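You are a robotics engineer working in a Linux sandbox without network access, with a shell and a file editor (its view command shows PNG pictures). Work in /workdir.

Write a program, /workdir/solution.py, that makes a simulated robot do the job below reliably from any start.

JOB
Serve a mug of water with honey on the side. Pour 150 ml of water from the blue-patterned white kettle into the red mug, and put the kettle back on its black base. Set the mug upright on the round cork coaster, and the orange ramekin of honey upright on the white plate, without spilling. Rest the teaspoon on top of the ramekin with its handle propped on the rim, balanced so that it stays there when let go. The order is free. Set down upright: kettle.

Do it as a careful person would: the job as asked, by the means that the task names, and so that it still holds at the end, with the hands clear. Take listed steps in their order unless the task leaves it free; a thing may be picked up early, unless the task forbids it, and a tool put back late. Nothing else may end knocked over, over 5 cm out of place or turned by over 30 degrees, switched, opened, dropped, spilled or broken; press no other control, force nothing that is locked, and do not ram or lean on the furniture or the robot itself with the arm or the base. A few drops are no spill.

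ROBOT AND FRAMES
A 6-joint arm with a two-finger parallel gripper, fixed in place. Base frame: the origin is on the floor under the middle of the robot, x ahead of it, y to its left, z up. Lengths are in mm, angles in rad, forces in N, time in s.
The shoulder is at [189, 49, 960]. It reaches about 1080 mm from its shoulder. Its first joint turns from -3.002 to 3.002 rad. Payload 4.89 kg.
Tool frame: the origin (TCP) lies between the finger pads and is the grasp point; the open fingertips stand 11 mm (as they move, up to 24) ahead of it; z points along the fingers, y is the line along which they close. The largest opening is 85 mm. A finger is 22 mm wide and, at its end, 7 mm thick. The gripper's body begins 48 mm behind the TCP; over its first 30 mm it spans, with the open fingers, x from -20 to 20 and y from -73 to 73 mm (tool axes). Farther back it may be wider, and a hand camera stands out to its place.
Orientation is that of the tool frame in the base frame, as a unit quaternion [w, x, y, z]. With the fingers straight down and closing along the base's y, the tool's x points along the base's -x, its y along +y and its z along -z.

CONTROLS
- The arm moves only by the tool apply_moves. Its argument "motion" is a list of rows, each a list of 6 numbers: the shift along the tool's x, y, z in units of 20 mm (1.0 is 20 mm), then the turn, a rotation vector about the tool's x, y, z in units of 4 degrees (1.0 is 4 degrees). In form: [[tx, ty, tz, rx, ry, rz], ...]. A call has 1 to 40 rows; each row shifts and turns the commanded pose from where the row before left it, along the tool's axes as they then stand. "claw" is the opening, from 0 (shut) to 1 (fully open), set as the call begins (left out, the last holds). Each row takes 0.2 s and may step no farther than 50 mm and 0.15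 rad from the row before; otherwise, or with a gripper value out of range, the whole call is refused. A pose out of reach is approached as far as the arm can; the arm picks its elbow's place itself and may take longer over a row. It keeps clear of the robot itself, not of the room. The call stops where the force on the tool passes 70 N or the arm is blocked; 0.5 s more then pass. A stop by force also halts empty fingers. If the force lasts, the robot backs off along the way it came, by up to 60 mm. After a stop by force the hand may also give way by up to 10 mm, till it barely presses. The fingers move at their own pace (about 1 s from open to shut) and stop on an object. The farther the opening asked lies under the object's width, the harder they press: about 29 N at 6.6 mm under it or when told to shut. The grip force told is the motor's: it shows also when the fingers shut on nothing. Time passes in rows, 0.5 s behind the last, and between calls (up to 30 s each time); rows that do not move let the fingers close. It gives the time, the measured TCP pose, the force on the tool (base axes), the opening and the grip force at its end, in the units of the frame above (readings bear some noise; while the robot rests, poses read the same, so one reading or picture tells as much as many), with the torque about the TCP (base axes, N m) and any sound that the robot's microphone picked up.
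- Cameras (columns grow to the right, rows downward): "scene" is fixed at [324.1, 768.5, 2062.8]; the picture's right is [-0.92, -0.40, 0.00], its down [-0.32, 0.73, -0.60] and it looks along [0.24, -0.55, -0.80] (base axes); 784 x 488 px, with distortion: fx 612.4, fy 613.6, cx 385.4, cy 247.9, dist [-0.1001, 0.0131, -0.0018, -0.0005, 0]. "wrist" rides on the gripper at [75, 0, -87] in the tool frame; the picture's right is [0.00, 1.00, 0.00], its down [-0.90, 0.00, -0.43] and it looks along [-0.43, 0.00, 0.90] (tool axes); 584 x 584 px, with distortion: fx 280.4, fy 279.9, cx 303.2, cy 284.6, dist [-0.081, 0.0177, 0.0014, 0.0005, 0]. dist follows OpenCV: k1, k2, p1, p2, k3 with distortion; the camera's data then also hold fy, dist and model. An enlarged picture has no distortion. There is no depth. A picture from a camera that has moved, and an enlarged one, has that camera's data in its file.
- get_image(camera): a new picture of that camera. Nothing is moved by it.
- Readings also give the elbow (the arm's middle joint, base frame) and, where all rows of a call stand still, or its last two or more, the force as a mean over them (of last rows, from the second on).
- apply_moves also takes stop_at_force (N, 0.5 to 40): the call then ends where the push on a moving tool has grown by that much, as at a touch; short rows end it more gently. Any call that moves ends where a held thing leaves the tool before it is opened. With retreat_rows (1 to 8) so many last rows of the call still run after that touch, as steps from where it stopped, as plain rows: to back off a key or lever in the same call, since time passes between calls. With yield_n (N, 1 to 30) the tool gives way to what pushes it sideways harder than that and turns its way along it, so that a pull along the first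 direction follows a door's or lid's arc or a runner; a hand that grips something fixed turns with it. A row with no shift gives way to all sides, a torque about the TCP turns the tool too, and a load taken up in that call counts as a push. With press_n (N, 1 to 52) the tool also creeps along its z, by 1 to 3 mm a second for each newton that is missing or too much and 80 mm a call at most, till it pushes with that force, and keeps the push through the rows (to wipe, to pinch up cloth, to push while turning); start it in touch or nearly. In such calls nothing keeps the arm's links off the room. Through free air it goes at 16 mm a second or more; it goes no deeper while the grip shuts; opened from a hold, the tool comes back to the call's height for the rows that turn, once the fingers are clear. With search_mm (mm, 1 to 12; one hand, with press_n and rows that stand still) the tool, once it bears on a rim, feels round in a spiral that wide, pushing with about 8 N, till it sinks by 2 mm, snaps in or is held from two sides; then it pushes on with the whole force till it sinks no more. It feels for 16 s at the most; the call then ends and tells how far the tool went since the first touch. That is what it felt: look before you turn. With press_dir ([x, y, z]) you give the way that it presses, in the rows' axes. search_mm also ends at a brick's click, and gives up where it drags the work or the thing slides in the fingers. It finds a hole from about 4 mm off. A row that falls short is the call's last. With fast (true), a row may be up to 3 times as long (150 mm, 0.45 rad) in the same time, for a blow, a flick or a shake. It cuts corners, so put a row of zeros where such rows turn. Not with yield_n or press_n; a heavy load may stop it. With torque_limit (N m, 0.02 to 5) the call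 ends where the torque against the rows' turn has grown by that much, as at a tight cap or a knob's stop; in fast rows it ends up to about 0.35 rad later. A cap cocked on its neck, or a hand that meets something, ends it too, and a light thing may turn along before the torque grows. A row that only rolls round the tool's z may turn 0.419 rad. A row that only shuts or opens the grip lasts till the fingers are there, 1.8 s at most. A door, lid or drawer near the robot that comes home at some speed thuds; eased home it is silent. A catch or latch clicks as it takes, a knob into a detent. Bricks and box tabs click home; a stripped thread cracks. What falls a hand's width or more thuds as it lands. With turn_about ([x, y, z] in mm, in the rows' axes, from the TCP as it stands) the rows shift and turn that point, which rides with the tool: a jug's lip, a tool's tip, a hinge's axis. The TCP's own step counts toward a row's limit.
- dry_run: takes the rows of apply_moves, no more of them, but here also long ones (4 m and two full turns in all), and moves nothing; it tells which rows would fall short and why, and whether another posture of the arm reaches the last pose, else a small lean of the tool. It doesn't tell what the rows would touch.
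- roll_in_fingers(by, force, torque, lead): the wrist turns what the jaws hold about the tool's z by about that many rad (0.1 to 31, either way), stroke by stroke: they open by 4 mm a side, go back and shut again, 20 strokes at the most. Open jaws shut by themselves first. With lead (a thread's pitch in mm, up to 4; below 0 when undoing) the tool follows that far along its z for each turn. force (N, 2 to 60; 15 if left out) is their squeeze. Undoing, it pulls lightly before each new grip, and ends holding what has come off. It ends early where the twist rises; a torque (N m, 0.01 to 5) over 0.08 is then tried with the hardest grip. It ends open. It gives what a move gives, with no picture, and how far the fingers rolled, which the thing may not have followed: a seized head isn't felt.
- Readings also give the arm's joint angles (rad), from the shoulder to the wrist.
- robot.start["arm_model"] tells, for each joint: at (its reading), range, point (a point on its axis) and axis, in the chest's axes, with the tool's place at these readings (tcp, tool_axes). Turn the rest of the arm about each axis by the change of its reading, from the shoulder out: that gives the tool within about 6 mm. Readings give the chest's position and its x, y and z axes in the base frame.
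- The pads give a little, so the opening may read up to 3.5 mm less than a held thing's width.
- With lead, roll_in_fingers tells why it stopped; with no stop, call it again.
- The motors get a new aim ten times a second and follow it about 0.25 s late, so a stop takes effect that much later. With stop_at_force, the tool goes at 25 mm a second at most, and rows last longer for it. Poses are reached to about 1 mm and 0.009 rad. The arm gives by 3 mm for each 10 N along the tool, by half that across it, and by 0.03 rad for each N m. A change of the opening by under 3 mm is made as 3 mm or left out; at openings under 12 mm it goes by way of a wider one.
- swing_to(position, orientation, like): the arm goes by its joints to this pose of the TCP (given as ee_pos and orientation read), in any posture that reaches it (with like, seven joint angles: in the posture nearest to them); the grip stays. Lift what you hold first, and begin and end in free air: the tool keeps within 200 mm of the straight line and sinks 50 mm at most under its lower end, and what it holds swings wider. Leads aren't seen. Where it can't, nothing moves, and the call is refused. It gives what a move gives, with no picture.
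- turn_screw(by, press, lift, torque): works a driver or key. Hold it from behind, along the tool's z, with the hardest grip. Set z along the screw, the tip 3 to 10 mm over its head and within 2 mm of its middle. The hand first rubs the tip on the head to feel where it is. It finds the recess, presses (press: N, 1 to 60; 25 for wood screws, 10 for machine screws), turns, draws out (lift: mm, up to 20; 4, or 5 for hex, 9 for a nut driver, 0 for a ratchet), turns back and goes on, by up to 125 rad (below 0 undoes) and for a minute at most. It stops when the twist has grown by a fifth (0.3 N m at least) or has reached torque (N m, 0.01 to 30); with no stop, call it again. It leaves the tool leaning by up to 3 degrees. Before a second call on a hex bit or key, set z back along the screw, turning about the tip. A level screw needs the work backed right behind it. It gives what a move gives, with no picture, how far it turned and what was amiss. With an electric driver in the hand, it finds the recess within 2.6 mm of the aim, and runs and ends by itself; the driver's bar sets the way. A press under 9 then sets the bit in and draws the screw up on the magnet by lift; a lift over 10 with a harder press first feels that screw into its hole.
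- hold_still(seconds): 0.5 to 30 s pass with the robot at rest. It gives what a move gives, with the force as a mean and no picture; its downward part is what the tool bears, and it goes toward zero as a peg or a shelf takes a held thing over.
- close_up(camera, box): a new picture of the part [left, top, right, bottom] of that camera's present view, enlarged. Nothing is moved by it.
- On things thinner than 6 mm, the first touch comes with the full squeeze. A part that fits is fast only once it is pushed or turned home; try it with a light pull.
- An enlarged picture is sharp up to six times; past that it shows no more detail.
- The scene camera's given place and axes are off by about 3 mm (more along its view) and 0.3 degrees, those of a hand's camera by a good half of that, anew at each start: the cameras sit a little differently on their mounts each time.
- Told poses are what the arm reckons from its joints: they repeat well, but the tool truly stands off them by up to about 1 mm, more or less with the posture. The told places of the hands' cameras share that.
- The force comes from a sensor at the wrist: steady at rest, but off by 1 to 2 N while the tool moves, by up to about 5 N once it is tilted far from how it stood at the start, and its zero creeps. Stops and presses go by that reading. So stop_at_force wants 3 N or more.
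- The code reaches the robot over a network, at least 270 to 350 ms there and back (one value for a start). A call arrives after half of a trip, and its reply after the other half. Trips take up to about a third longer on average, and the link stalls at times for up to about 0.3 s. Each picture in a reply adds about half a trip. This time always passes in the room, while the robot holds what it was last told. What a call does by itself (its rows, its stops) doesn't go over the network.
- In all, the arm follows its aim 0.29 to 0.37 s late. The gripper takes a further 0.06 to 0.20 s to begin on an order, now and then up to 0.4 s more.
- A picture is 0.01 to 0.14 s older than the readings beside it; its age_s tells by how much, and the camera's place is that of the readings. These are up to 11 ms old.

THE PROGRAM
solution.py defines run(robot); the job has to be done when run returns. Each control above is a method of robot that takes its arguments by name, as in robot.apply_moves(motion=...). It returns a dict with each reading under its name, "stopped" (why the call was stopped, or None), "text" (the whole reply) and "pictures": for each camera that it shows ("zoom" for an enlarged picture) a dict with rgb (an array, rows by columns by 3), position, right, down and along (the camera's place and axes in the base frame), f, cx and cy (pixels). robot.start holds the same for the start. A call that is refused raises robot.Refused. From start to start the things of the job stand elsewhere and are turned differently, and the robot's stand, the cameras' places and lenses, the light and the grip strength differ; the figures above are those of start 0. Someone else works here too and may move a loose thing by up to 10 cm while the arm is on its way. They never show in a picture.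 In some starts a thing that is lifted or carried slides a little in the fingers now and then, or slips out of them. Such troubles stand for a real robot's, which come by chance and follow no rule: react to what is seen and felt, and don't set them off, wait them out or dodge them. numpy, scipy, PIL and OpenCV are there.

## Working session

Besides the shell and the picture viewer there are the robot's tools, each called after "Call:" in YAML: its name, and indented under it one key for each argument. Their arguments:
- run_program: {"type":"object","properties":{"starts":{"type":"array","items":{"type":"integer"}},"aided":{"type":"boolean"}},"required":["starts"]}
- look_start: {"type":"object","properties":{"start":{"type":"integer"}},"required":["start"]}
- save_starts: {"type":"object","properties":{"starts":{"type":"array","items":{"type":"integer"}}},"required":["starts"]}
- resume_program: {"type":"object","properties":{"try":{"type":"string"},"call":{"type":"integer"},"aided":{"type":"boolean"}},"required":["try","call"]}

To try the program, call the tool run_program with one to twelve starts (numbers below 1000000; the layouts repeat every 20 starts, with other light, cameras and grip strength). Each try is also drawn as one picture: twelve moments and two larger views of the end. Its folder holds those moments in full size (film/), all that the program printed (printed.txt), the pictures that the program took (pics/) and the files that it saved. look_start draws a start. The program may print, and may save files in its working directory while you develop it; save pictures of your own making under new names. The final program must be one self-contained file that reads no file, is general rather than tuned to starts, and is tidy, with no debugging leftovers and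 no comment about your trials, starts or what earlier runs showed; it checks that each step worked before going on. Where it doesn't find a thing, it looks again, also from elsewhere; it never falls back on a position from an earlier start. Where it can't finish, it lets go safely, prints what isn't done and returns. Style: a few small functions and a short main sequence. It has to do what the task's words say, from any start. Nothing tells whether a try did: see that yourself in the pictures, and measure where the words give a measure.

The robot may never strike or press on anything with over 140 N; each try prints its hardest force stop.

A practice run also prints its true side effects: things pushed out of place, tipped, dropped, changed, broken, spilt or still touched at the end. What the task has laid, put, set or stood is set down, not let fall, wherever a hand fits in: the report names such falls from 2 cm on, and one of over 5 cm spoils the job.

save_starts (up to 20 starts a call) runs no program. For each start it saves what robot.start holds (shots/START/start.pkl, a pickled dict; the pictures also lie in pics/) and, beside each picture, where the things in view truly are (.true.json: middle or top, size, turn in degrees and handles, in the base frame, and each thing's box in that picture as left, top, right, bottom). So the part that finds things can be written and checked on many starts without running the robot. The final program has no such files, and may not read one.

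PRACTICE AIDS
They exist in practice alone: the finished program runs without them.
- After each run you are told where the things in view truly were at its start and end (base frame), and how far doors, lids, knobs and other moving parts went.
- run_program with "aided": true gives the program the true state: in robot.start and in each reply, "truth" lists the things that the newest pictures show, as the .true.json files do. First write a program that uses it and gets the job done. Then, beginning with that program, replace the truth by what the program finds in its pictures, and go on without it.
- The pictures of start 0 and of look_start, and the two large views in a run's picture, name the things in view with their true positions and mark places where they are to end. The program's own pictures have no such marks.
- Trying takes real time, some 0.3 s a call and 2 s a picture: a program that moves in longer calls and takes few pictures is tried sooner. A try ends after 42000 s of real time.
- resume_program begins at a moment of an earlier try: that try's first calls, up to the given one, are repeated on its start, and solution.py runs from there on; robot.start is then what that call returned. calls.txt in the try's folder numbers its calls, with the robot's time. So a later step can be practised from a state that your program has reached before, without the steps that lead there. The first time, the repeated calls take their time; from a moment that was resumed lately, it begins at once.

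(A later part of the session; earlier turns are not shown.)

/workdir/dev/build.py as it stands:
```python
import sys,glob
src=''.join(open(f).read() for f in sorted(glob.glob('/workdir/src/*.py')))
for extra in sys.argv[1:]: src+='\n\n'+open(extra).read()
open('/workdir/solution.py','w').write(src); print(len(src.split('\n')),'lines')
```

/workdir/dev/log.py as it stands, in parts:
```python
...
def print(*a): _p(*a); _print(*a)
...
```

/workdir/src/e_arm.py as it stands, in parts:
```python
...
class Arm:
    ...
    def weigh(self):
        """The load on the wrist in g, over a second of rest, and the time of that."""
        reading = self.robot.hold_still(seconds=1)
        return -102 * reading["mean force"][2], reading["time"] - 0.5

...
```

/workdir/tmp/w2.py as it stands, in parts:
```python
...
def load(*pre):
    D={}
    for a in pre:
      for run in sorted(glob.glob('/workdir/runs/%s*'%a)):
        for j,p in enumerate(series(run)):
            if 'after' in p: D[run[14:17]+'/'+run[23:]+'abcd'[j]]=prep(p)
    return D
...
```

```bash
cd /workdir && cut -c1-230 runs/019_start7/log.txt | sed -n 1,140p
```

```text
  3   3.9 kettle [1110.3  -32.8  931.4] tilt 0.3 pitch 0.3 beta 1.2 tcp [-551.1   -6.7  196.5] phi -90.0 psi 88.7 lean 29.8 gap 30.4 agree 0.95 err c [5.2 7.1 0.4] h [-19.8  75.7   1. ] tilt 0
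  3   3.9 spot_kettle (array([1110.3,  -32.8,  931. ]), np.float64(37.2))
  5   9.5 spot mug 140 score 1.00 [859.  210.3 915. ] err [0.3 2.2 0. ] dyaw 2.6 tilt 0
  5   9.5 == serve wall 23 ['ramekin', 'plate']
  7  14.3 spot plate 140 score 0.89 [ 667. -333.  915.] err [0. 1. 0.] tilt 0
  7  14.3 == pick_up wall 32 ['ramekin']
  9  17.8 spot ramekin 140 score 1.00 [547.2   0.5 915. ] err [0.2 1.5 0. ] tilt 0
 11  20.2 spot ramekin 6 score 0.91 [546.    1.6 915. ] err [-1.   2.6  0. ] tilt 0
 13  24.4     apply_moves  None [546.0, 43.4, 965.6] F [-1.1, -1.0, -0.2] gap 30.4 0.1 []
 14  26.7     apply_moves  None [545.8, 43.4, 966.4] F [-1.1, -2.6, 3.0] gap 7.6 21.1 []
 15  28.9 == carry_to wall 65 ['plate']
 17  33.7 spot plate 10 score 0.49 [ 663.5 -337.1  915. ] err [-3.5 -3.1  0. ] tilt 0
 18  36.3 == set_down wall 85 []
 19  41.2     apply_moves STOP stopped in row 19: the force on the tool changed by as much as was asked; the commanded pose now lies on the row's line, as far along as the tool got [683.9, -299.8, 971.6] F [-1.4, -0.1, 0.7] gap 7.
 23  47.2 spot plate 12 score 0.91 [ 667.6 -333.7  915. ] err [0.6 0.3 0. ] tilt 0
 23  47.2 spot ramekin 25 score 1.00 [ 665.3 -335.1  920. ] err [1.3 0.9 0. ] tilt 0
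 23  47.2 lies_on ramekin plate True
 23  47.2 == bring_mug wall 113 []
 25  51.1 spot coaster 140 score 0.89 [672.6   6.4 915. ] err [-0.4  0.4  0. ] tilt 0
 27  55.0 spot mug 140 score 1.00 [859.  210.4 915. ] err [0.3 2.4 0. ] dyaw 0.8 tilt 0
 27  55.0 == pick_up wall 129 ['mug']
 29  56.9 spot mug 140 score 1.00 [859.2 210.3 915. ] err [0.5 2.2 0. ] dyaw 0.9 tilt 0
 31  59.7 spot mug 6 score 0.90 [858.  209.5 915. ] err [-0.7  1.4  0. ] dyaw -2.2 tilt 0
 33  63.9     apply_moves  None [867.5, 172.3, 1004.2] F [-0.9, 0.5, 0.1] gap 30.0 0.1 []
 34  66.1     apply_moves  None [867.4, 172.4, 1004.5] F [-0.2, 0.8, 2.1] gap 6.3 21.1 []
 36  70.2 == set_down wall 161 []
 37  73.8     apply_moves STOP stopped in row 13: the force on the tool changed by as much as was asked; the commanded pose now lies on the row's line, as far along as the tool got [792.3, 264.0, 1015.0] F [-1.0, 0.7, -3.1] gap 6.
 41  79.9 spot mug 140 score 1.00 [779.4 298.4 915. ] err [0.5 1.8 0. ] dyaw 4.6 tilt 0
 41  79.9 == measure wall 187 []
 44  81.8 spot mug 8 score 1.00 [779.6 299.3 915. ] err [0.7 2.6 0. ] dyaw -3.8 tilt 0
 44  81.8 WATER 0.0 view 58.0
 44  81.8 == take_kettle wall 194 []
 47  86.2 kettle [1111.2  -32.1  931.3] tilt 0.5 pitch 0.5 beta 1.9 tcp [-553.2    0.3  193.7] phi -90.0 psi 88.0 lean 29.4 gap 30.0 agree 0.94 err c [6.4 7.8 0.3] h [-18.4  74.9   1.3] tilt 0
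 47  86.2 spot_kettle (array([1111.2,  -32.1,  931. ]), np.float64(37.9))
 51  99.5 kettle [1105.5  -36.9  930.9] tilt 0.1 pitch -0.1 beta 37.1 tcp [-128.9   94.   122.7] phi 55.1 psi 8.7 lean 3.5 gap 54.1 agree 0.95 err c [ 1.3 -0.8 -0.1] h [ 0.3 -1.7 -0.3] tilt 0
 53 104.6     apply_moves  None [1003.2, -105.8, 1047.6] F [-1.8, -4.1, -2.6] gap 54.1 0.0 []
 54 107.0     apply_moves  None [1003.3, -106.1, 1047.3] F [-4.4, -1.8, -1.6] gap 37.0 21.4 []
 56 110.6 kettle [1076.5  -48.9  956.6] tilt 12.9 pitch 12.9 beta 41.8 tcp [-120.9    6.2  111.1] phi 41.1 psi 3.2 lean -0.9 gap 48.5 agree 0.91 err c [ 2.3 -0.7 -0.2] h [ 1.5 -2.7 -1.3] tilt 13
 58 114.8 kettle [939.1 -60.  988.3] tilt 20.9 pitch 20.8 beta 58.3 tcp [-120.8    5.3  109.9] phi 39.8 psi 0.4 lean -3.6 gap 48.5 agree 0.95 err c [ 1.1 -0.6 -1.2] h [ 1.8 -1.6  0.5] tilt 20
 58 114.8 == tilt_over_mug wall 287 []
 58 114.8 == peek wall 287 ['mug', 20.0, 225.0]
 60 123.2 kettle [ 543.4  265.7 1033.7] tilt 20.5 pitch 20.4 beta 136.3 tcp [-119.8    5.8  109.2] phi 39.3 psi -2.8 lean -3.6 gap 47.9 agree 0.91 err c [ 1.2 -0.  -1.7] h [2.  1.9 1.3] tilt 19
 61 123.2 spot mug 130 score 0.85 [779.7 296.4 915. ] err [ 0.9 -0.2  0. ] dyaw -78.7 tilt 0
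 63 129.7 kettle [ 831.1  119.6 1080.9] tilt 18.9 pitch 18.8 beta 105.6 tcp [-119.4    5.2  109.7] phi 40.4 psi -1.4 lean -2.5 gap 47.9 agree 0.93 err c [ 0.5 -0.3 -0.8] h [2.7 0.6 1.2] tilt 18
 65 133.4 kettle [ 834.6   94.5 1102. ] tilt 35.4 pitch 35.4 beta 103.7 tcp [-119.6    4.1  110.1] phi 40.8 psi 0.1 lean -2.4 gap 47.9 agree 0.92 err c [1.  0.6 0.3] h [ 1.9 -1.   0.6] tilt 36
 67 136.3 kettle [ 832.2   86.5 1111.8] tilt 43.4 pitch 43.4 beta 102.1 tcp [-119.8    5.   109.9] phi 42.4 psi 1.6 lean -2.5 gap 45.5 agree 0.91 err c [ 1.3 -1.1 -0.1] h [ 2.  -0.9  0.7] tilt 43
 69 139.1 kettle [ 822.5   93.6 1097.6] tilt 47.6 pitch 47.6 beta 101.3 tcp [-120.5    5.4  110.2] phi 47.2 psi 1.7 lean -3.2 gap 40.9 agree 0.89 err c [ 1.3 -1.1 -0.6] h [1.6 0.2 1.9] tilt 47
 71 142.2 kettle [ 819.2   96.5 1085.9] tilt 50.4 pitch 50.4 beta 101.4 tcp [-121.3    5.8  111.8] phi 53.4 psi 1.7 lean -3.6 gap 37.0 agree 0.95 err c [ 1.5 -1.1  0.6] h [ 2.1 -0.5  1.9] tilt 50
 73 146.1 kettle [ 813.3   93.4 1077.9] tilt 54.5 pitch 54.4 beta 99.8 tcp [-121.6    7.1  111.4] phi 58.9 psi 0.7 lean -5.6 gap 32.7 agree 0.96 err c [-1.3 -2.5 -0.1] h [2.8 1.1 2.8] tilt 53
 75 148.7 kettle [ 821.    97.4 1073.2] tilt 53.8 pitch 53.8 beta 99.9 tcp [-122.5    6.9  113.9] phi 65.0 psi 2.6 lean -4.6 gap 30.4 agree 0.97 err c [1.9 0.5 0. ] h [2.7 0.1 0.5] tilt 54
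 77 151.5 kettle [ 814.3   94.7 1075. ] tilt 55.3 pitch 55.3 beta 99.5 tcp [-123.     6.7  113.5] phi 70.1 psi 2.5 lean -4.6 gap 27.1 agree 0.98 err c [1.2 1.2 0.1] h [ 2.5 -0.5  0.8] tilt 56
 79 154.0 kettle [ 817.9   81.2 1079.2] tilt 60.0 pitch 60.0 beta 98.4 tcp [-123.1    6.5  111.2] phi 70.1 psi 3.7 lean -5.7 gap 25.7 agree 0.98 err c [ 2.8 -0.8 -0.6] h [1.6 0.4 1.5] tilt 59
 80 154.0 spot mug 110 score 0.94 [784.8 294.6 915. ] err [ 5.9 -2.   0. ] dyaw 4.0 tilt 0
 81 157.4       load 1762.6 roll 129.89 water 0.0 brim 63.00 1.00
 82 159.3       load 1762.6 roll 129.89 water 0.0 brim 63.00 1.00
 83 161.2       load 1761.5 roll 129.89 water 0.0 brim 63.00 1.00
 84 163.0 time: 163.0
ee_pos: [805.9, 114.5, 1241.7]
orientation: [0.151, 0.627, 0.327, 0.69]
force: [0.7, -0.4, -17.2]
mean force: [0.67, -0.48, -17.28]
ft_torque: [-0.22, -0.24, 0.1]
finger_gap: 25.7
finger_force: 20.9
joint angles: [-0.164, 0.251, 0.0, 1.395, 0.075, -1.143, -0.696]
elbow: [165.1, -10.1, 1372.0]
chest position: [0.3, 0.1, 959.9]
chest axes: [[1.0, 0.0, -0.0004], [0.0, 1.0, -0.0001], [0.0004, 0.0001, 1.0]]
 84 163.0 == return_kettle wall 668 []
 84 163.0 == right_kettle wall 668 []
 86 165.7 kettle [ 814.2   92.5 1068.7] tilt 40.5 pitch 40.5 beta 99.7 tcp [-123.2    7.1  110.7] phi 64.9 psi 1.9 lean -6.2 gap 28.1 agree 0.98 err c [ 1.3 -0.2 -0.5] h [ 2.2 -0.5  0.7] tilt 40
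 88 169.2 kettle [ 810.9  108.5 1045.8] tilt 25.3 pitch 25.3 beta 103.9 tcp [-122.     6.6  109.2] phi 55.1 psi -1.9 lean -7.3 gap 32.7 agree 0.96 err c [ 1.  -0.1 -0. ] h [ 2.8 -0.6  0.4] tilt 25
 90 172.6 kettle [ 810.   145.4 1044.2] tilt 6.6 pitch 6.5 beta 106.4 tcp [-121.     7.1  106.2] phi 48.6 psi -2.2 lean -7.4 gap 36.0 agree 0.95 err c [-0.3 -0.6 -1.6] h [ 4.1 -0.1  0.6] tilt 6
 92 175.4 kettle [ 805.7  160.  1052.5] tilt 1.3 pitch -1.3 beta 107.2 tcp [-120.6    5.7  106.3] phi 47.9 psi -1.8 lean -7.0 gap 37.0 agree 0.94 err c [ 0.9 -0.2  0.4] h [ 3.2 -0.6  0.7] tilt 1
 92 175.4 == peek wall 760 ['base', 0.0, 215.0]
 94 179.4 kettle [911.2 122.5 998.4] tilt 1.4 pitch 1.1 beta 87.9 tcp [-120.5    5.8  105.6] phi 46.5 psi -0.9 lean -6.9 gap 38.0 agree 0.94 err c [ 0.3 -0.3  0.5] h [ 2.4 -1.8 -0.2] tilt 1
 95 179.4 spot base 130 score 0.41 [1103.5  -36.   915. ] err [-1.5 -1.   0. ] tilt 0
 97 186.6 kettle [1101.3  -37.1  968.1] tilt 2.7 pitch 2.1 beta 38.3 tcp [-120.2    6.   105. ] phi 44.7 psi -1.3 lean -6.7 gap 38.3 agree 0.93 err c [-1.6  0.9 -0.8] h [ 1.3 -3.   0.6] tilt 1
 99 189.4 kettle [1105.5  -35.2  951.3] tilt 0.4 pitch -0.4 beta 39.5 tcp [-120.2    5.1  105.6] phi 44.8 psi -2.5 lean -7.8 gap 38.9 agree 0.94 err c [ 0.9 -1.5 -0.8] h [ 0.8 -2.4  0.4] tilt 1
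 99 189.4 == set_down wall 809 []
100 193.9     apply_moves STOP stopped in row 13: the force on the tool changed by as much as was asked; the commanded pose now lies on the row's line, as far along as the tool got [1009.2, -109.7, 1035.2] F [-3.5, -6.2, -12.6] ga
103 199.7 kettle [1106.3  -36.2  930.8] tilt 0.2 pitch -0.2 beta 38.9 tcp [-119.6   73.9   94.2] phi 44.4 psi -2.0 lean -8.0 gap 54.5 agree 0.95 err c [ 0.9 -1.4 -0.2] h [ 0.2 -2.2 -0.6] tilt 0
105 208.0 == measure wall 859 []
108 211.0 spot mug 8 score 1.00 [779.6 299.1 915. ] err [0.7 2.4 0. ] dyaw -4.2 tilt 0
108 211.0 WATER 0.0 view 57.9
108 211.0 == take_kettle wall 869 []
111 215.2 kettle [1108.3  -30.9  932.2] tilt 0.2 pitch 0.2 beta 4.2 tcp [-548.9   21.7  195.6] phi -90.2 psi 85.8 lean 29.8 gap 54.5 agree 0.95 err c [2.1 7.6 1.2] h [-24.6  72.8   1.6] tilt 0
111 215.2 spot_kettle (array([1108.3,  -30.9,  931. ]), np.float64(40.2))
115 228.6 kettle [1105.8  -35.7  930.7] tilt 0.1 pitch -0.0 beta 39.3 tcp [-124.    96.1  119.9] phi 54.9 psi 5.2 lean 1.8 gap 54.5 agree 0.95 err c [ 0.8 -0.9 -0.3] h [ 0.5 -2.3 -0.4] tilt 0
117 234.7     apply_moves  None [1006.9, -107.9, 1047.1] F [-1.4, -3.1, -2.2] gap 54.5 0.1 []
118 237.0     apply_moves  None [1006.8, -107.7, 1046.6] F [-2.3, -2.9, -1.9] gap 36.3 21.4 []
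120 241.4 kettle [1096.7  -36.7  973.1] tilt 3.0 pitch 3.0 beta 42.0 tcp [-121.6    6.4  113.8] phi 50.9 psi 1.4 lean -0.0 gap 39.6 agree 0.88 err c [ 2.4 -2.1 -0.7] h [ 0.  -1.8  0.4] tilt 3
122 245.4 kettle [ 949.7  -58.2 1007.7] tilt 20.4 pitch 20.4 beta 58.6 tcp [-121.2    6.6  113.5] phi 50.4 psi -0.8 lean -1.1 gap 39.9 agree 0.92 err c [ 1.1 -1.2 -0.6] h [ 1.  -2.   0.2] tilt 20
122 245.4 == tilt_over_mug wall 967 []
122 245.4 == peek wall 967 ['mug', 20.0, 225.0]
124 254.9 kettle [ 535.5  301.  1018.2] tilt 20.2 pitch 20.2 beta 134.6 tcp [-120.8    6.1  113. ] phi 50.0 psi 0.3 lean -0.6 gap 39.9 agree 0.85 err c [ 2.8  2.2 -1. ] h [ 1.7 -0.4  0.5] tilt 20
125 254.9 spot mug 130 score 0.87 [780.4 296.6 915. ] err [ 1.6 -0.   0. ] dyaw -88.0 tilt 0
127 261.7 kettle [ 829.8  116.6 1081.7] tilt 19.8 pitch 19.8 beta 103.7 tcp [-121.3    6.1  113.3] phi 50.0 psi 1.5 lean 0.2 gap 40.3 agree 0.89 err c [ 3.7  0.6 -0.4] h [ 1.3 -1.   0.3] tilt 20
129 265.1 kettle [ 830.4   90.3 1102.5] tilt 37.4 pitch 37.4 beta 104.2 tcp [-121.     6.4  113. ] phi 49.8 psi 0.5 lean -0.4 gap 39.9 agree 0.91 err c [ 3.   0.6 -0.8] h [1.9 0.  0.2] tilt 37
131 268.1 kettle [ 836.4   83.8 1109.7] tilt 46.4 pitch 46.4 beta 104.2 tcp [-121.1    6.1  113.3] phi 50.1 psi 0.9 lean -0.2 gap 39.9 agree 0.90 err c [ 2.9 -0.2 -0.3] h [ 1.3 -0.8  1. ] tilt 46
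133 271.0 kettle [ 826.1   93.2 1090.3] tilt 50.9 pitch 50.8 beta 104.4 tcp [-121.2    7.2  113.7] phi 55.1 psi -0.7 lean -1.2 gap 36.3 agree 0.94 err c [ 0.5 -1.5  0.5] h [ 2.  -0.1  2.3] tilt 50
135 273.9 kettle [ 832.3  101.  1073.9] tilt 53.4 pitch 53.4 beta 104.5 tcp [-121.9    7.5  115. ] phi 61.6 psi -0.5 lean -0.9 gap 33.3 agree 0.96 err c [ 1.1 -0.5  0.3] h [1.9 0.2 1.3] tilt 53
137 276.7 kettle [ 830.5   95.2 1075. ] tilt 55.8 pitch 55.7 beta 104.1 tcp [-122.5    8.2  114.9] phi 65.8 psi -0.5 lean -1.5 gap 30.4 agree 0.96 err c [-0.1 -1.6  0.4] h [ 1.9 -0.1  2.5] tilt 55
139 279.3 kettle [ 833.3   96.2 1074.6] tilt 55.6 pitch 55.6 beta 104.7 tcp [-122.9    8.3  115.4] phi 70.1 psi -0.1 lean -0.5 gap 28.4 agree 0.98 err c [0.9 0.8 0.3] h [ 2.1 -0.4  1.2] tilt 56
141 281.8 kettle [ 833.1   88.6 1077.7] tilt 58.4 pitch 58.4 beta 104.8 tcp [-122.9    8.3  114.6] phi 71.7 psi -0.3 lean -0.6 gap 27.1 agree 0.98 err c [1.2 0.7 0.9] h [2.6 0.1 1. ] tilt 59
142 281.8 spot mug 110 score 0.92 [784.9 294.4 915. ] err [ 6.1 -2.2  0. ] dyaw 4.0 tilt 0
142 281.8 == return_kettle wall 1294 []
142 281.8 == right_kettle wall 1294 []
144 286.2 kettle [ 829.   102.7 1066.9] tilt 37.7 pitch 37.7 beta 105.0 tcp [-122.9    8.3  114.4] phi 67.6 psi -0.9 lean -0.7 gap 28.4 agree 0.97 err c [0.9 0.5 0.2] h [ 2.1 -0.8  0.7] tilt 38
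146 290.0 kettle [ 826.9  115.8 1044.5] tilt 24.4 pitch 24.4 beta 104.7 tcp [-122.1    7.9  111.5] phi 56.2 psi -0.3 lean -0.8 gap 34.0 agree 0.95 err c [ 1.  -0.2 -0.7] h [ 2.6 -0.5  0.1] tilt 24
148 293.8 kettle [ 817.5  152.4 1044.8] tilt 5.1 pitch 5.1 beta 103.7 tcp [-121.2    6.7  110.2] phi 50.4 psi 1.1 lean -0.9 gap 37.3 agree 0.93 err c [ 3.5  0.8 -0. ] h [ 1.2 -1.2 -0.6] tilt 5
150 296.6 kettle [ 813.3  156.5 1048.4] tilt 2.0 pitch 2.0 beta 105.0 tcp [-120.7    6.2  108.1] phi 46.5 psi -0.2 lean -1.1 gap 39.3 agree 0.91 err c [1.8 0.1 0.5] h [ 1.3 -1.  -0.4] tilt 2
150 296.6 == peek wall 1382 ['base', 0.0, 215.0]
152 301.2 kettle [953.8 115.6 990.3] tilt 0.9 pitch 0.9 beta 90.6 tcp [-120.2    6.5  106.9] phi 45.4 psi -1.2 lean -1.2 gap 39.9 agree 0.91 err c [ 1.2 -0.6  0.3] h [ 1.4 -1.2  0.1] tilt 1
153 301.2 spot base 130 score 0.46 [1103.4  -35.8  915. ] err [-1.6 -0.8  0. ] tilt 0
155 307.8 kettle [1109.3  -42.3  968.4] tilt 1.8 pitch 1.5 beta 44.2 tcp [-121.1    6.1  106.8] phi 44.2 psi 2.9 lean -0.2 gap 39.9 agree 0.91 err c [ 1.5 -2.4 -1.5] h [-0.1 -2.3  0.6] tilt 1
157 310.7 kettle [1094.3  -25.4  949.4] tilt 0.8 pitch 0.7 beta 50.7 tcp [-120.6    5.7  106.2] phi 43.1 psi -3.1 lean -3.2 gap 40.3 agree 0.90 err c [ 2.1 -1.8 -2.5] h [ 1.1 -0.8  1. ] tilt 1
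159 313.6 kettle [1111.1  -40.7  951.2] tilt 0.4 pitch -0.4 beta 48.1 tcp [-120.2    5.7  106.4] phi 43.6 psi -1.2 lean -2.0 gap 40.3 agree 0.89 err c [ 1.3 -0.9 -0.9] h [ 0.7 -1.7  0.4] tilt 1
161 316.9 kettle [1103.2  -34.1  952.7] tilt 0.6 pitch -0.1 beta 49.6 tcp [-119.7    6.   106. ] phi 43.6 psi -2.1 lean -2.3 gap 40.3 agree 0.89 err c [ 0.6 -1.7 -1.3] h [ 0.6 -1.6  0.5] tilt 1
163 319.7 kettle [1106.4  -36.2  951. ] tilt 0.2 pitch -0.1 beta 49.2 tcp [-119.8    5.6  105.7] phi 43.9 psi -2.0 lean -2.0 gap 40.3 agree 0.91 err c [ 0.2 -1.4 -1. ] h [ 0.4 -1.6  0.8] tilt 1
163 319.7 == set_down wall 1478 []
164 324.6     apply_moves STOP stopped in row 13: the force on the tool changed by as much as was asked; the commanded pose now lies on the row's line, as far along as the tool got [1023.7, -124.2, 1036.5] F [-2.2, -4.3, -11.9] ga
167 330.0 kettle [1107.   -36.4  931.1] tilt 0.0 pitch -0.0 beta 49.3 tcp [-117.3   76.5  102.9] phi 43.4 psi -2.2 lean -1.6 gap 54.1 agree 0.96 err c [ 0.7 -0.4  0.1] h [ 1.  -2.6 -0. ] tilt 0
169 338.2 == measure wall 1532 []
172 341.4 spot mug 8 score 1.00 [779.4 299.3 915. ] err [0.6 2.6 0. ] dyaw -4.1 tilt 0
172 341.4 WATER 0.0 view 58.1
172 341.4 == serve wall 1544 ['mug', 'coaster']
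174 345.2 spot coaster 140 score 0.78 [673.8   6.9 915. ] err [0.8 0.9 0. ] tilt 0
174 345.2 == pick_up wall 1552 ['mug']
176 349.7 spot mug 140 score 1.00 [779.7 298.6 915. ] err [0.8 1.9 0. ] dyaw 5.9 tilt 0
178 353.0 spot mug 6 score 0.89 [778.4 297.6 915. ] err [-0.5  1.   0. ] dyaw 1.7 tilt 0
180 357.3     apply_moves  None [793.2, 262.4, 1003.5] F [-1.1, 0.2, 1.0] gap 30.0 0.2 []
181 359.7     apply_moves  None [793.2, 262.4, 1003.9] F [-1.0, 0.8, 1.3] gap 6.3 20.9 []
182 361.7 == carry_to wall 1589 ['coaster']
184 364.6 spot coaster 10 score 0.90 [674.1   7.9 915. ] err [1.1 1.9 0. ] tilt 0
185 367.3 == set_down wall 1604 []
186 371.0     apply_moves STOP stopped in row 14: the force on the tool changed by as much as was asked; the commanded pose now lies on the row's line, as far along as the tool got [674.5, -30.1, 1011.3] F [0.4, 0.5, -2.2] gap 6.3
190 376.9 spot coaster 12 score 0.49 [674.4   6.8 915. ] err [1.4 0.8 0. ] tilt 0
190 376.9 spot mug 25 score 1.00 [675.    6.8 921. ] err [0.7 2.3 0. ] dyaw 6.2 tilt 0
190 376.9 lies_on mug coaster True
```

```bash
cd /workdir && grep -h "spot mug 110" runs/019_*/log.txt; grep -H "Trouble" runs/019_*/log.txt; for d in runs/019_*; do echo $d; grep "==" $d/log.txt | tail -1; done; cat runs/019_start7/calls.txt | sed -n 78,88p | cut -c1-250; nproc
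```

```text
 76 147.2 spot mug 110 score 0.97 [745.8 399.2 915. ] err [-0.2 -3.4  0. ] dyaw -5.0 tilt 0
138 272.6 spot mug 110 score 0.98 [745.8 399.2 915. ] err [-0.2 -3.4  0. ] dyaw -5.0 tilt 0
 80 154.7 spot mug 110 score 0.88 [775.5 300.1 915. ] err [1.5 1.5 0. ] dyaw 8.4 tilt 0
149 290.2 spot mug 110 score 0.89 [775.5 299.8 915. ] err [1.5 1.2 0. ] dyaw 8.3 tilt 0
 76 149.4 spot mug 110 score 0.26 None truth [762.0, 314.0, 962.0]
136 271.2 spot mug 110 score 0.26 None truth [762.0, 314.0, 962.0]
 74 144.2 spot mug 110 score 0.99 [783.8 373.  915. ] err [-0.7 -1.9  0. ] dyaw 0.1 tilt 0
136 269.6 spot mug 110 score 0.97 [783.7 372.9 915. ] err [-0.8 -2.   0. ] dyaw 0.1 tilt 0
 62 125.3 spot mug 110 score 0.93 [724.2 337.9 915. ] err [2.7 4.5 0. ] dyaw 2.4 tilt 0
122 247.3 spot mug 110 score 0.94 [724.  338.1 915. ] err [2.5 4.6 0. ] dyaw 2.4 tilt 0
 80 154.0 spot mug 110 score 0.94 [784.8 294.6 915. ] err [ 5.9 -2.   0. ] dyaw 4.0 tilt 0
142 281.8 spot mug 110 score 0.92 [784.9 294.4 915. ] err [ 6.1 -2.2  0. ] dyaw 4.0 tilt 0
runs/019_start2/log.txt:200 374.0 Trouble: the arm fell short: stopped in row 7: the held thing left the tool; the commanded pose is now the measured one
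runs/019_start10
216 403.7 == set_down wall 1551 []
runs/019_start12
217 417.4 == set_down wall 1955 []
runs/019_start16
209 389.6 == set_down wall 1767 []
runs/019_start19
236 418.1 == set_down wall 1963 []
runs/019_start2
220 407.0 == set_down wall 1425 []
runs/019_start7
214 412.6 == set_down wall 1702 []
78 154.0 s apply_moves
79 154.3 s get_image
80 155.3 s get_image
81 157.4 s hold_still
82 159.3 s hold_still
83 161.2 s hold_still
84 163.0 s hold_still
85 165.7 s apply_moves
86 166.1 s get_image
87 169.2 s apply_moves
88 169.6 s get_image
2
```

```bash
cd /workdir && python3 - <<'E'
import pickle
L=pickle.load(open('runs/019_start7/log.pkl','rb'))
for i in range(74,86):
    n,kw,r=L['calls'][i]
    print(i+1,n,{k:(len(v) if k=='motion' else v) for k,v in kw.items()},r.get('time'),r.get('force'),r.get('mean force'), list(r.get('pictures',{}).keys()))
E
grep -h "WATER" runs/017_*/log.txt | head -50
```

```text
75 get_image {'camera': 'wrist'} None None None ['wrist']
76 apply_moves {'motion': 3} 151.5 [1.4, 0.1, -16.7] None []
77 get_image {'camera': 'wrist'} None None None ['wrist']
78 apply_moves {'motion': 2} 154.0 [1.2, -0.5, -16.8] None []
79 get_image {'camera': 'wrist'} None None None ['wrist']
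80 get_image {'camera': 'scene'} None None None ['scene']
81 hold_still {'seconds': 1} 157.4 [0.5, -0.4, -17.2] [0.7, -0.44, -17.28] []
82 hold_still {'seconds': 1} 159.3 [0.9, -0.6, -17.3] [0.69, -0.46, -17.28] []
83 hold_still {'seconds': 1} 161.2 [0.6, -0.4, -17.3] [0.67, -0.46, -17.27] []
84 hold_still {'seconds': 1} 163.0 [0.7, -0.4, -17.2] [0.67, -0.48, -17.28] []
85 apply_moves {'motion': 7} 165.7 [0.7, 0.3, -16.1] None []
86 get_image {'camera': 'wrist'} None None None ['wrist']
 44  79.6 WATER 0.0 view 58.1
144 283.7 WATER 154.4 view 58.0
 59 109.1 WATER 0.0 view 57.9
147 298.7 WATER 125.4 view 57.6
169 335.4 WATER 127.5 view 57.9
 44  86.3 WATER 0.0 view 58.1
147 296.7 WATER 149.2 view 57.8
 54  91.8 WATER 0.0 view 57.9
159 297.7 WATER 150.3 view 57.7
 44  82.0 WATER 0.0 view 57.9
146 288.8 WATER 162.7 view 57.8
 48  85.0 WATER 0.0 view 57.8
158 302.6 WATER 182.4 view 58.0
 30  58.8 WATER 0.0 view 58.0
128 256.0 WATER 144.1 view 57.7
 44  79.1 WATER 0.0 view 58.0
150 288.1 WATER 157.5 view 57.9
 44  75.0 WATER 0.0 view 58.0
145 275.0 WATER 151.3 view 57.8
 44  81.3 WATER 0.0 view 57.9
143 287.3 WATER 196.9 view 58.0
```

```bash
cd /workdir && sed -i 's/return -102 \* reading\["mean force"\]\[2\], reading\["time"\] - 0.5/return -102 * reading["mean force"][2], reading["time"] - 0.8/' src/e_arm.py && python3 dev/build.py dev/log.py && python3 dev/mock.py 0 1 2>&1 | tail -5
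```

```text
1127 lines
Done
0 (0.44, 'move') time 244 calls 104 pics 46 ml 143 plan 1s 
Done
1 (0.33, 'move') time 339 calls 135 pics 68 ml 148 plan 4s look_at:coaster[r16,3,0]
```

Call:
run_program:
  starts: [15,17,11,13,1,4,6,8,9,10,120,123]
  aided: true

```text
start 15: the program ran to its end; ended at 335 s after 202 calls; force stops 0; side effects: none; picture: runs/020_start15/film.png
truly, at the start (base frame, mm): ceramic kettle middle [1099.0, 31.0, 1020.0], turned -143.0 degrees; mug middle [762.0, 460.0, 962.0], turned 123.0 degrees; cork coaster middle [647.0, 257.0, 918.0], turned 145.0 degrees; ramekin middle [708.0, -46.0, 936.0], turned 64.0 degrees; side plate middle [793.0, -267.0, 927.0], turned 146.0 degrees; teaspoon middle [593.0, -181.0, 919.0], turned -26.0 degrees; cake fork middle [502.0, 248.0, 919.0], turned -45.0 degrees
truly, at the end (base frame, mm): ceramic kettle middle [1096.0, 31.0, 1020.0], turned -135.0 degrees; mug middle [641.0, 267.0, 967.0], turned 121.0 degrees; cork coaster middle [647.0, 257.0, 918.0], turned 145.0 degrees; ramekin middle [793.0, -266.0, 941.0], turned 46.0 degrees; side plate middle [793.0, -267.0, 927.0], turned 146.0 degrees; teaspoon middle [785.0, -273.0, 965.0], turned -50.0 degrees; cake fork middle [502.0, 248.0, 919.0], turned -45.0 degrees
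truly, parts that move: sink light switch turns from 0 (shut) to 40 (open) degrees: 40 at the start, 40 to 40 on the way, 40 at the end; kettle lid turns from 0 (shut) to 82 (open) degrees: -0 at the start, -0 to -0 on the way, -0 at the end; kettle switch turns from 0 (shut) to 14 (open) degrees: -0 at the start, -0 to -0 on the way, -0 at the end; pan drawer slides from 0 (shut) to 450 (open) mm: 0 at the start, 0 to 0 on the way, 0 at the end
Done

start 17: the program ran to its end; ended at 330 s after 183 calls; force stops 0; side effects: none; picture: runs/020_start17/film.png
truly, at the start (base frame, mm): ceramic kettle middle [1028.0, -40.0, 1020.0], turned -143.0 degrees; mug middle [817.0, 195.0, 962.0], turned -55.0 degrees; cork coaster middle [537.0, 82.0, 918.0], turned -112.0 degrees; ramekin middle [704.0, 1.0, 936.0], turned 25.0 degrees; side plate middle [709.0, -305.0, 927.0], turned 67.0 degrees; teaspoon middle [539.0, -122.0, 919.0], turned 23.0 degrees
truly, at the end (base frame, mm): ceramic kettle middle [1028.0, -40.0, 1020.0], turned -144.0 degrees; mug middle [543.0, 65.0, 967.0], turned -68.0 degrees; cork coaster middle [537.0, 82.0, 918.0], turned -112.0 degrees; ramekin middle [706.0, -308.0, 941.0], turned -3.0 degrees; side plate middle [709.0, -305.0, 927.0], turned 67.0 degrees; teaspoon middle [706.0, -319.0, 965.0], turned 4.0 degrees; cake fork middle [431.0, 177.0, 919.0], turned -45.0 degrees
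truly, parts that move: kettle lid turns from 0 (shut) to 82 (open) degrees: -0 at the start, -0 to -0 on the way, -0 at the end; sink light switch turns from 0 (shut) to 40 (open) degrees: 40 at the start, 40 to 40 on the way, 40 at the end; kettle switch turns from 0 (shut) to 14 (open) degrees: -0 at the start, -0 to -0 on the way, -0 at the end
Done

start 11: the program ran to its end; ended at 316 s after 175 calls; force stops 0; side effects: none; picture: runs/020_start11/film.png
truly, at the start (base frame, mm): ceramic kettle middle [1028.0, -39.0, 1020.0], turned -143.0 degrees; mug middle [669.0, 368.0, 962.0], turned -20.0 degrees; cork coaster middle [594.0, 7.0, 918.0], turned -102.0 degrees; ramekin middle [467.0, 53.0, 936.0], turned -47.0 degrees; side plate middle [758.0, -240.0, 927.0], turned -98.0 degrees; teaspoon middle [480.0, -114.0, 919.0], turned 91.0 degrees
truly, at the end (base frame, mm): ceramic kettle middle [1028.0, -40.0, 1020.0], turned -135.0 degrees; mug middle [600.0, -11.0, 967.0], turned -63.0 degrees; cork coaster middle [594.0, 7.0, 918.0], turned -102.0 degrees; ramekin middle [754.0, -245.0, 941.0], turned -76.0 degrees; side plate middle [758.0, -240.0, 927.0], turned -98.0 degrees; teaspoon middle [763.0, -251.0, 965.0], turned 70.0 degrees; cake fork middle [431.0, 177.0, 919.0], turned -45.0 degrees
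truly, parts that move: kettle lid turns from 0 (shut) to 82 (open) degrees: -0 at the start, -0 to -0 on the way, -0 at the end; sink light switch turns from 0 (shut) to 40 (open) degrees: 40 at the start, 40 to 40 on the way, 40 at the end
Done

start 13: the program ran to its end; ended at 332 s after 174 calls; force stops 0; side effects: none; picture: runs/020_start13/film.png
truly, at the start (base frame, mm): ceramic kettle middle [1028.0, -39.0, 1020.0], turned -143.0 degrees; mug middle [742.0, 124.0, 962.0], turned -152.0 degrees; cork coaster middle [595.0, 16.0, 918.0], turned 21.0 degrees; ramekin middle [754.0, -93.0, 936.0], turned -75.0 degrees; side plate middle [721.0, -339.0, 927.0], turned 141.0 degrees; teaspoon middle [441.0, -223.0, 919.0], turned 0.0 degrees
truly, at the end (base frame, mm): ceramic kettle middle [1029.0, -38.0, 1020.0], turned -143.0 degrees; mug middle [576.0, 11.0, 967.0], turned -164.0 degrees; cork coaster middle [595.0, 16.0, 918.0], turned 21.0 degrees; ramekin middle [721.0, -339.0, 941.0], turned -97.0 degrees; side plate middle [721.0, -339.0, 927.0], turned 141.0 degrees; teaspoon middle [731.0, -340.0, 965.0], turned 93.0 degrees; cake fork middle [431.0, 177.0, 919.0], turned -45.0 degrees
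truly, parts that move: kettle lid turns from 0 (shut) to 82 (open) degrees: -0 at the start, -0 to -0 on the way, -0 at the end; sink light switch turns from 0 (shut) to 40 (open) degrees: 40 at the start, 40 to 40 on the way, 40 at the end; kettle switch turns from 0 (shut) to 14 (open) degrees: -0 at the start, -0 to -0 on the way, 0 at the end; pan drawer slides from 0 (shut) to 450 (open) mm: 0 at the start, 0 to 0 on the way, 0 at the end
Done

start 1: the program ran to its end; ended at 338 s after 183 calls; force stops 0; side effects: none; picture: runs/020_start1/film.png
truly, at the start (base frame, mm): ceramic kettle middle [1064.0, -75.0, 1020.0], turned -143.0 degrees; mug middle [684.0, 39.0, 962.0], turned -11.0 degrees; cork coaster middle [504.0, 11.0, 918.0], turned -83.0 degrees; ramekin middle [608.0, -105.0, 936.0], turned 168.0 degrees; side plate middle [751.0, -360.0, 927.0], turned -81.0 degrees; teaspoon middle [578.0, -237.0, 919.0], turned 23.0 degrees; cake fork middle [467.0, 142.0, 919.0], turned -45.0 degrees
truly, at the end (base frame, mm): ceramic kettle middle [1066.0, -76.0, 1020.0], turned -143.0 degrees; mug middle [522.0, 12.0, 967.0], turned -11.0 degrees; cork coaster middle [504.0, 11.0, 918.0], turned -83.0 degrees; ramekin middle [750.0, -359.0, 941.0], turned 92.0 degrees; side plate middle [751.0, -360.0, 927.0], turned -81.0 degrees; teaspoon middle [752.0, -369.0, 965.0], turned 3.0 degrees; cake fork middle [467.0, 142.0, 919.0], turned -45.0 degrees
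truly, parts that move: kettle lid turns from 0 (shut) to 82 (open) degrees: -0 at the start, -0 to -0 on the way, -0 at the end; sink light switch turns from 0 (shut) to 40 (open) degrees: 40 at the start, 40 to 40 on the way, 40 at the end; pan drawer slides from 0 (shut) to 450 (open) mm: 0 at the start, 0 to 0 on the way, 0 at the end; kettle switch turns from 0 (shut) to 14 (open) degrees: -0 at the start, -0 to -0 on the way, -0 at the end
Done

start 4: the program ran to its end; ended at 365 s after 208 calls; force stops 0; side effects: none; picture: runs/020_start4/film.png
truly, at the start (base frame, mm): ceramic kettle middle [1099.0, -39.0, 1020.0], turned -143.0 degrees; mug middle [754.0, 113.0, 962.0], turned 64.0 degrees; cork coaster middle [579.0, 148.0, 918.0], turned -46.0 degrees; ramekin middle [800.0, -96.0, 936.0], turned 78.0 degrees; side plate middle [757.0, -323.0, 927.0], turned -17.0 degrees; teaspoon middle [503.0, -149.0, 919.0], turned -150.0 degrees
truly, at the end (base frame, mm): ceramic kettle middle [1102.0, -41.0, 1020.0], turned -134.0 degrees; mug middle [585.0, 164.0, 967.0], turned 74.0 degrees; cork coaster middle [579.0, 148.0, 918.0], turned -46.0 degrees; ramekin middle [755.0, -327.0, 941.0], turned 56.0 degrees; side plate middle [757.0, -323.0, 927.0], turned -17.0 degrees; teaspoon middle [748.0, -333.0, 965.0], turned -55.0 degrees; cake fork middle [502.0, 177.0, 919.0], turned -45.0 degrees
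truly, parts that move: kettle lid turns from 0 (shut) to 82 (open) degrees: -0 at the start, -0 to -0 on the way, -0 at the end; sink light switch turns from 0 (shut) to 40 (open) degrees: 40 at the start, 40 to 40 on the way, 40 at the end; kettle switch turns from 0 (shut) to 14 (open) degrees: -0 at the start, -0 to -0 on the way, -0 at the end; pan drawer slides from 0 (shut) to 450 (open) mm: 0 at the start, 0 to 0 on the way, 0 at the end
Trouble: the arm fell short: stopped in row 9: the held thing left the tool; the commanded pose is now the measured one
Done

start 6: the program ran to its end; ended at 325 s after 181 calls; force stops 0; side effects: none; picture: runs/020_start6/film.png
truly, at the start (base frame, mm): ceramic kettle middle [1064.0, -75.0, 1020.0], turned -143.0 degrees; mug middle [769.0, 303.0, 962.0], turned 124.0 degrees; cork coaster middle [622.0, -8.0, 918.0], turned -134.0 degrees; ramekin middle [774.0, -165.0, 936.0], turned 145.0 degrees; side plate middle [628.0, -359.0, 927.0], turned 60.0 degrees; teaspoon middle [448.0, -266.0, 919.0], turned -136.0 degrees; cake fork middle [467.0, 142.0, 919.0], turned -45.0 degrees
truly, at the end (base frame, mm): ceramic kettle middle [1065.0, -75.0, 1020.0], turned -142.0 degrees; mug middle [616.0, 8.0, 967.0], turned 105.0 degrees; cork coaster middle [622.0, -8.0, 918.0], turned -134.0 degrees; ramekin middle [629.0, -357.0, 941.0], turned 116.0 degrees; side plate middle [628.0, -359.0, 927.0], turned 60.0 degrees; teaspoon middle [619.0, -362.0, 965.0], turned -62.0 degrees; cake fork middle [467.0, 142.0, 919.0], turned -45.0 degrees
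truly, parts that move: sink light switch turns from 0 (shut) to 40 (open) degrees: 40 at the start, 40 to 40 on the way, 40 at the end; kettle lid turns from 0 (shut) to 82 (open) degrees: -0 at the start, -0 to -0 on the way, -0 at the end; kettle switch turns from 0 (shut) to 14 (open) degrees: -0 at the start, -0 to -0 on the way, -0 at the end
Trouble: the arm fell short: stopped in row 7: the held thing left the tool; the commanded pose is now the measured one
Done

start 8: the program ran to its end; ended at 456 s after 246 calls; force stops 0; side effects: none; picture: runs/020_start8/film.png
truly, at the start (base frame, mm): ceramic kettle middle [1028.0, -39.0, 1020.0], turned -143.0 degrees; mug middle [671.0, 312.0, 962.0], turned 156.0 degrees; cork coaster middle [554.0, 20.0, 918.0], turned -28.0 degrees; ramekin middle [672.0, -182.0, 936.0], turned 54.0 degrees; side plate middle [652.0, -414.0, 927.0], turned -107.0 degrees; teaspoon middle [484.0, -200.0, 919.0], turned -155.0 degrees; cake fork middle [431.0, 177.0, 919.0], turned -45.0 degrees
truly, at the end (base frame, mm): ceramic kettle middle [1032.0, -41.0, 1020.0], turned -143.0 degrees; mug middle [538.0, 30.0, 967.0], turned 138.0 degrees; cork coaster middle [554.0, 20.0, 918.0], turned -28.0 degrees; ramekin middle [652.0, -413.0, 941.0], turned 64.0 degrees; side plate middle [652.0, -414.0, 927.0], turned -107.0 degrees; teaspoon middle [642.0, -418.0, 965.0], turned -65.0 degrees; cake fork middle [431.0, 177.0, 919.0], turned -45.0 degrees
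truly, parts that move: sink light switch turns from 0 (shut) to 40 (open) degrees: 40 at the start, 40 to 40 on the way, 40 at the end; kettle lid turns from 0 (shut) to 82 (open) degrees: -0 at the start, -0 to -0 on the way, -0 at the end; kettle switch turns from 0 (shut) to 14 (open) degrees: -0 at the start, -0 to -0 on the way, -0 at the end; pan drawer slides from 0 (shut) to 450 (open) mm: 0 at the start, 0 to 0 on the way, 0 at the end
Done

start 9: the program ran to its end; ended at 336 s after 184 calls; force stops 0; side effects: none; picture: runs/020_start9/film.png
truly, at the start (base frame, mm): ceramic kettle middle [1099.0, -39.0, 1020.0], turned -143.0 degrees; mug middle [685.0, 375.0, 962.0], turned -44.0 degrees; cork coaster middle [710.0, 89.0, 918.0], turned 6.0 degrees; ramekin middle [776.0, -33.0, 936.0], turned -15.0 degrees; side plate middle [746.0, -340.0, 927.0], turned -122.0 degrees; teaspoon middle [627.0, -129.0, 919.0], turned 45.0 degrees
truly, at the end (base frame, mm): ceramic kettle middle [1099.0, -40.0, 1020.0], turned -139.0 degrees; mug middle [719.0, 74.0, 967.0], turned -69.0 degrees; cork coaster middle [710.0, 89.0, 918.0], turned 6.0 degrees; ramekin middle [746.0, -343.0, 941.0], turned -38.0 degrees; side plate middle [746.0, -340.0, 927.0], turned -122.0 degrees; teaspoon middle [755.0, -335.0, 965.0], turned 124.0 degrees; cake fork middle [502.0, 177.0, 919.0], turned -45.0 degrees
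truly, parts that move: sink light switch turns from 0 (shut) to 40 (open) degrees: 40 at the start, 40 to 40 on the way, 40 at the end; kettle lid turns from 0 (shut) to 82 (open) degrees: -0 at the start, -0 to -0 on the way, -0 at the end; kettle switch turns from 0 (shut) to 14 (open) degrees: -0 at the start, -0 to -0 on the way, 0 at the end
Done

start 10: the program ran to its end; ended at 367 s after 210 calls; force stops 0; side effects: none; picture: runs/020_start10/film.png
truly, at the start (base frame, mm): ceramic kettle middle [1064.0, 67.0, 1020.0], turned -143.0 degrees; mug middle [775.0, 251.0, 962.0], turned 156.0 degrees; cork coaster middle [590.0, 216.0, 918.0], turned 43.0 degrees; ramekin middle [492.0, -58.0, 936.0], turned 92.0 degrees; side plate middle [692.0, -290.0, 927.0], turned 83.0 degrees; teaspoon middle [734.0, -106.0, 919.0], turned 33.0 degrees; cake fork middle [467.0, 283.0, 919.0], turned -45.0 degrees
truly, at the end (base frame, mm): ceramic kettle middle [1065.0, 67.0, 1020.0], turned -138.0 degrees; mug middle [576.0, 225.0, 967.0], turned 156.0 degrees; cork coaster middle [590.0, 217.0, 918.0], turned 43.0 degrees; ramekin middle [694.0, -293.0, 941.0], turned 107.0 degrees; side plate middle [692.0, -290.0, 927.0], turned 83.0 degrees; teaspoon middle [705.0, -286.0, 965.0], turned 125.0 degrees; cake fork middle [467.0, 283.0, 919.0], turned -45.0 degrees
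truly, parts that move: kettle lid turns from 0 (shut) to 82 (open) degrees: -0 at the start, -0 to -0 on the way, -0 at the end; sink light switch turns from 0 (shut) to 40 (open) degrees: 40 at the start, 40 to 40 on the way, 40 at the end; kettle switch turns from 0 (shut) to 14 (open) degrees: -0 at the start, -0 to -0 on the way, 0 at the end
Trouble: the arm fell short: stopped in row 8: the held thing left the tool; the commanded pose is now the measured one
Done

start 120: the program ran to its end; ended at 328 s after 179 calls; force stops 0; side effects: none; picture: runs/020_start120/film.png
truly, at the start (base frame, mm): ceramic kettle middle [1028.0, -39.0, 1020.0], turned -143.0 degrees; mug middle [597.0, 351.0, 962.0], turned 81.0 degrees; cork coaster middle [509.0, 55.0, 918.0], turned 27.0 degrees; ramekin middle [555.0, -141.0, 936.0], turned -142.0 degrees; side plate middle [594.0, -349.0, 927.0], turned 59.0 degrees; teaspoon middle [453.0, -101.0, 919.0], turned 147.0 degrees
truly, at the end (base frame, mm): ceramic kettle middle [1031.0, -40.0, 1020.0], turned -143.0 degrees; mug middle [523.0, 66.0, 968.0], turned 52.0 degrees; cork coaster middle [509.0, 55.0, 918.0], turned 27.0 degrees; ramekin middle [595.0, -350.0, 941.0], turned -159.0 degrees; side plate middle [594.0, -349.0, 927.0], turned 59.0 degrees; teaspoon middle [604.0, -358.0, 965.0], turned 57.0 degrees; cake fork middle [431.0, 177.0, 919.0], turned -45.0 degrees
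truly, parts that move: faucet spout turns from -35 (shut) to 70 (open) degrees: 0 at the start, 0 to 0 on the way, 0 at the end; sink light switch turns from 0 (shut) to 40 (open) degrees: 40 at the start, 40 to 40 on the way, 40 at the end; kettle lid turns from 0 (shut) to 82 (open) degrees: -0 at the start, -0 to -0 on the way, -0 at the end
Done

start 123: the program ran to its end; ended at 341 s after 190 calls; force stops 0; side effects: none; picture: runs/020_start123/film.png
truly, at the start (base frame, mm): ceramic kettle middle [1028.0, 31.0, 1020.0], turned -143.0 degrees; mug middle [748.0, 219.0, 962.0], turned 59.0 degrees; cork coaster middle [501.0, 190.0, 918.0], turned -30.0 degrees; ramekin middle [822.0, -69.0, 936.0], turned -131.0 degrees; side plate middle [609.0, -276.0, 927.0], turned 149.0 degrees; teaspoon middle [467.0, -14.0, 919.0], turned -81.0 degrees; cake fork middle [431.0, 247.0, 919.0], turned -45.0 degrees
truly, at the end (base frame, mm): ceramic kettle middle [1031.0, 31.0, 1020.0], turned -142.0 degrees; mug middle [510.0, 206.0, 968.0], turned 65.0 degrees; cork coaster middle [501.0, 190.0, 918.0], turned -30.0 degrees; ramekin middle [610.0, -277.0, 941.0], turned 178.0 degrees; side plate middle [609.0, -276.0, 927.0], turned 149.0 degrees; teaspoon middle [601.0, -271.0, 965.0], turned -117.0 degrees; cake fork middle [431.0, 247.0, 919.0], turned -45.0 degrees
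truly, parts that move: kettle lid turns from 0 (shut) to 82 (open) degrees: -0 at the start, -0 to -0 on the way, -0 at the end; sink light switch turns from 0 (shut) to 40 (open) degrees: 40 at the start, 40 to 40 on the way, 40 at the end; kettle switch turns from 0 (shut) to 14 (open) degrees: -0 at the start, -0 to -0 on the way, -0 at the end; pan drawer slides from 0 (shut) to 450 (open) mm: 0 at the start, 0 to 0 on the way, 0 at the end
Done
```

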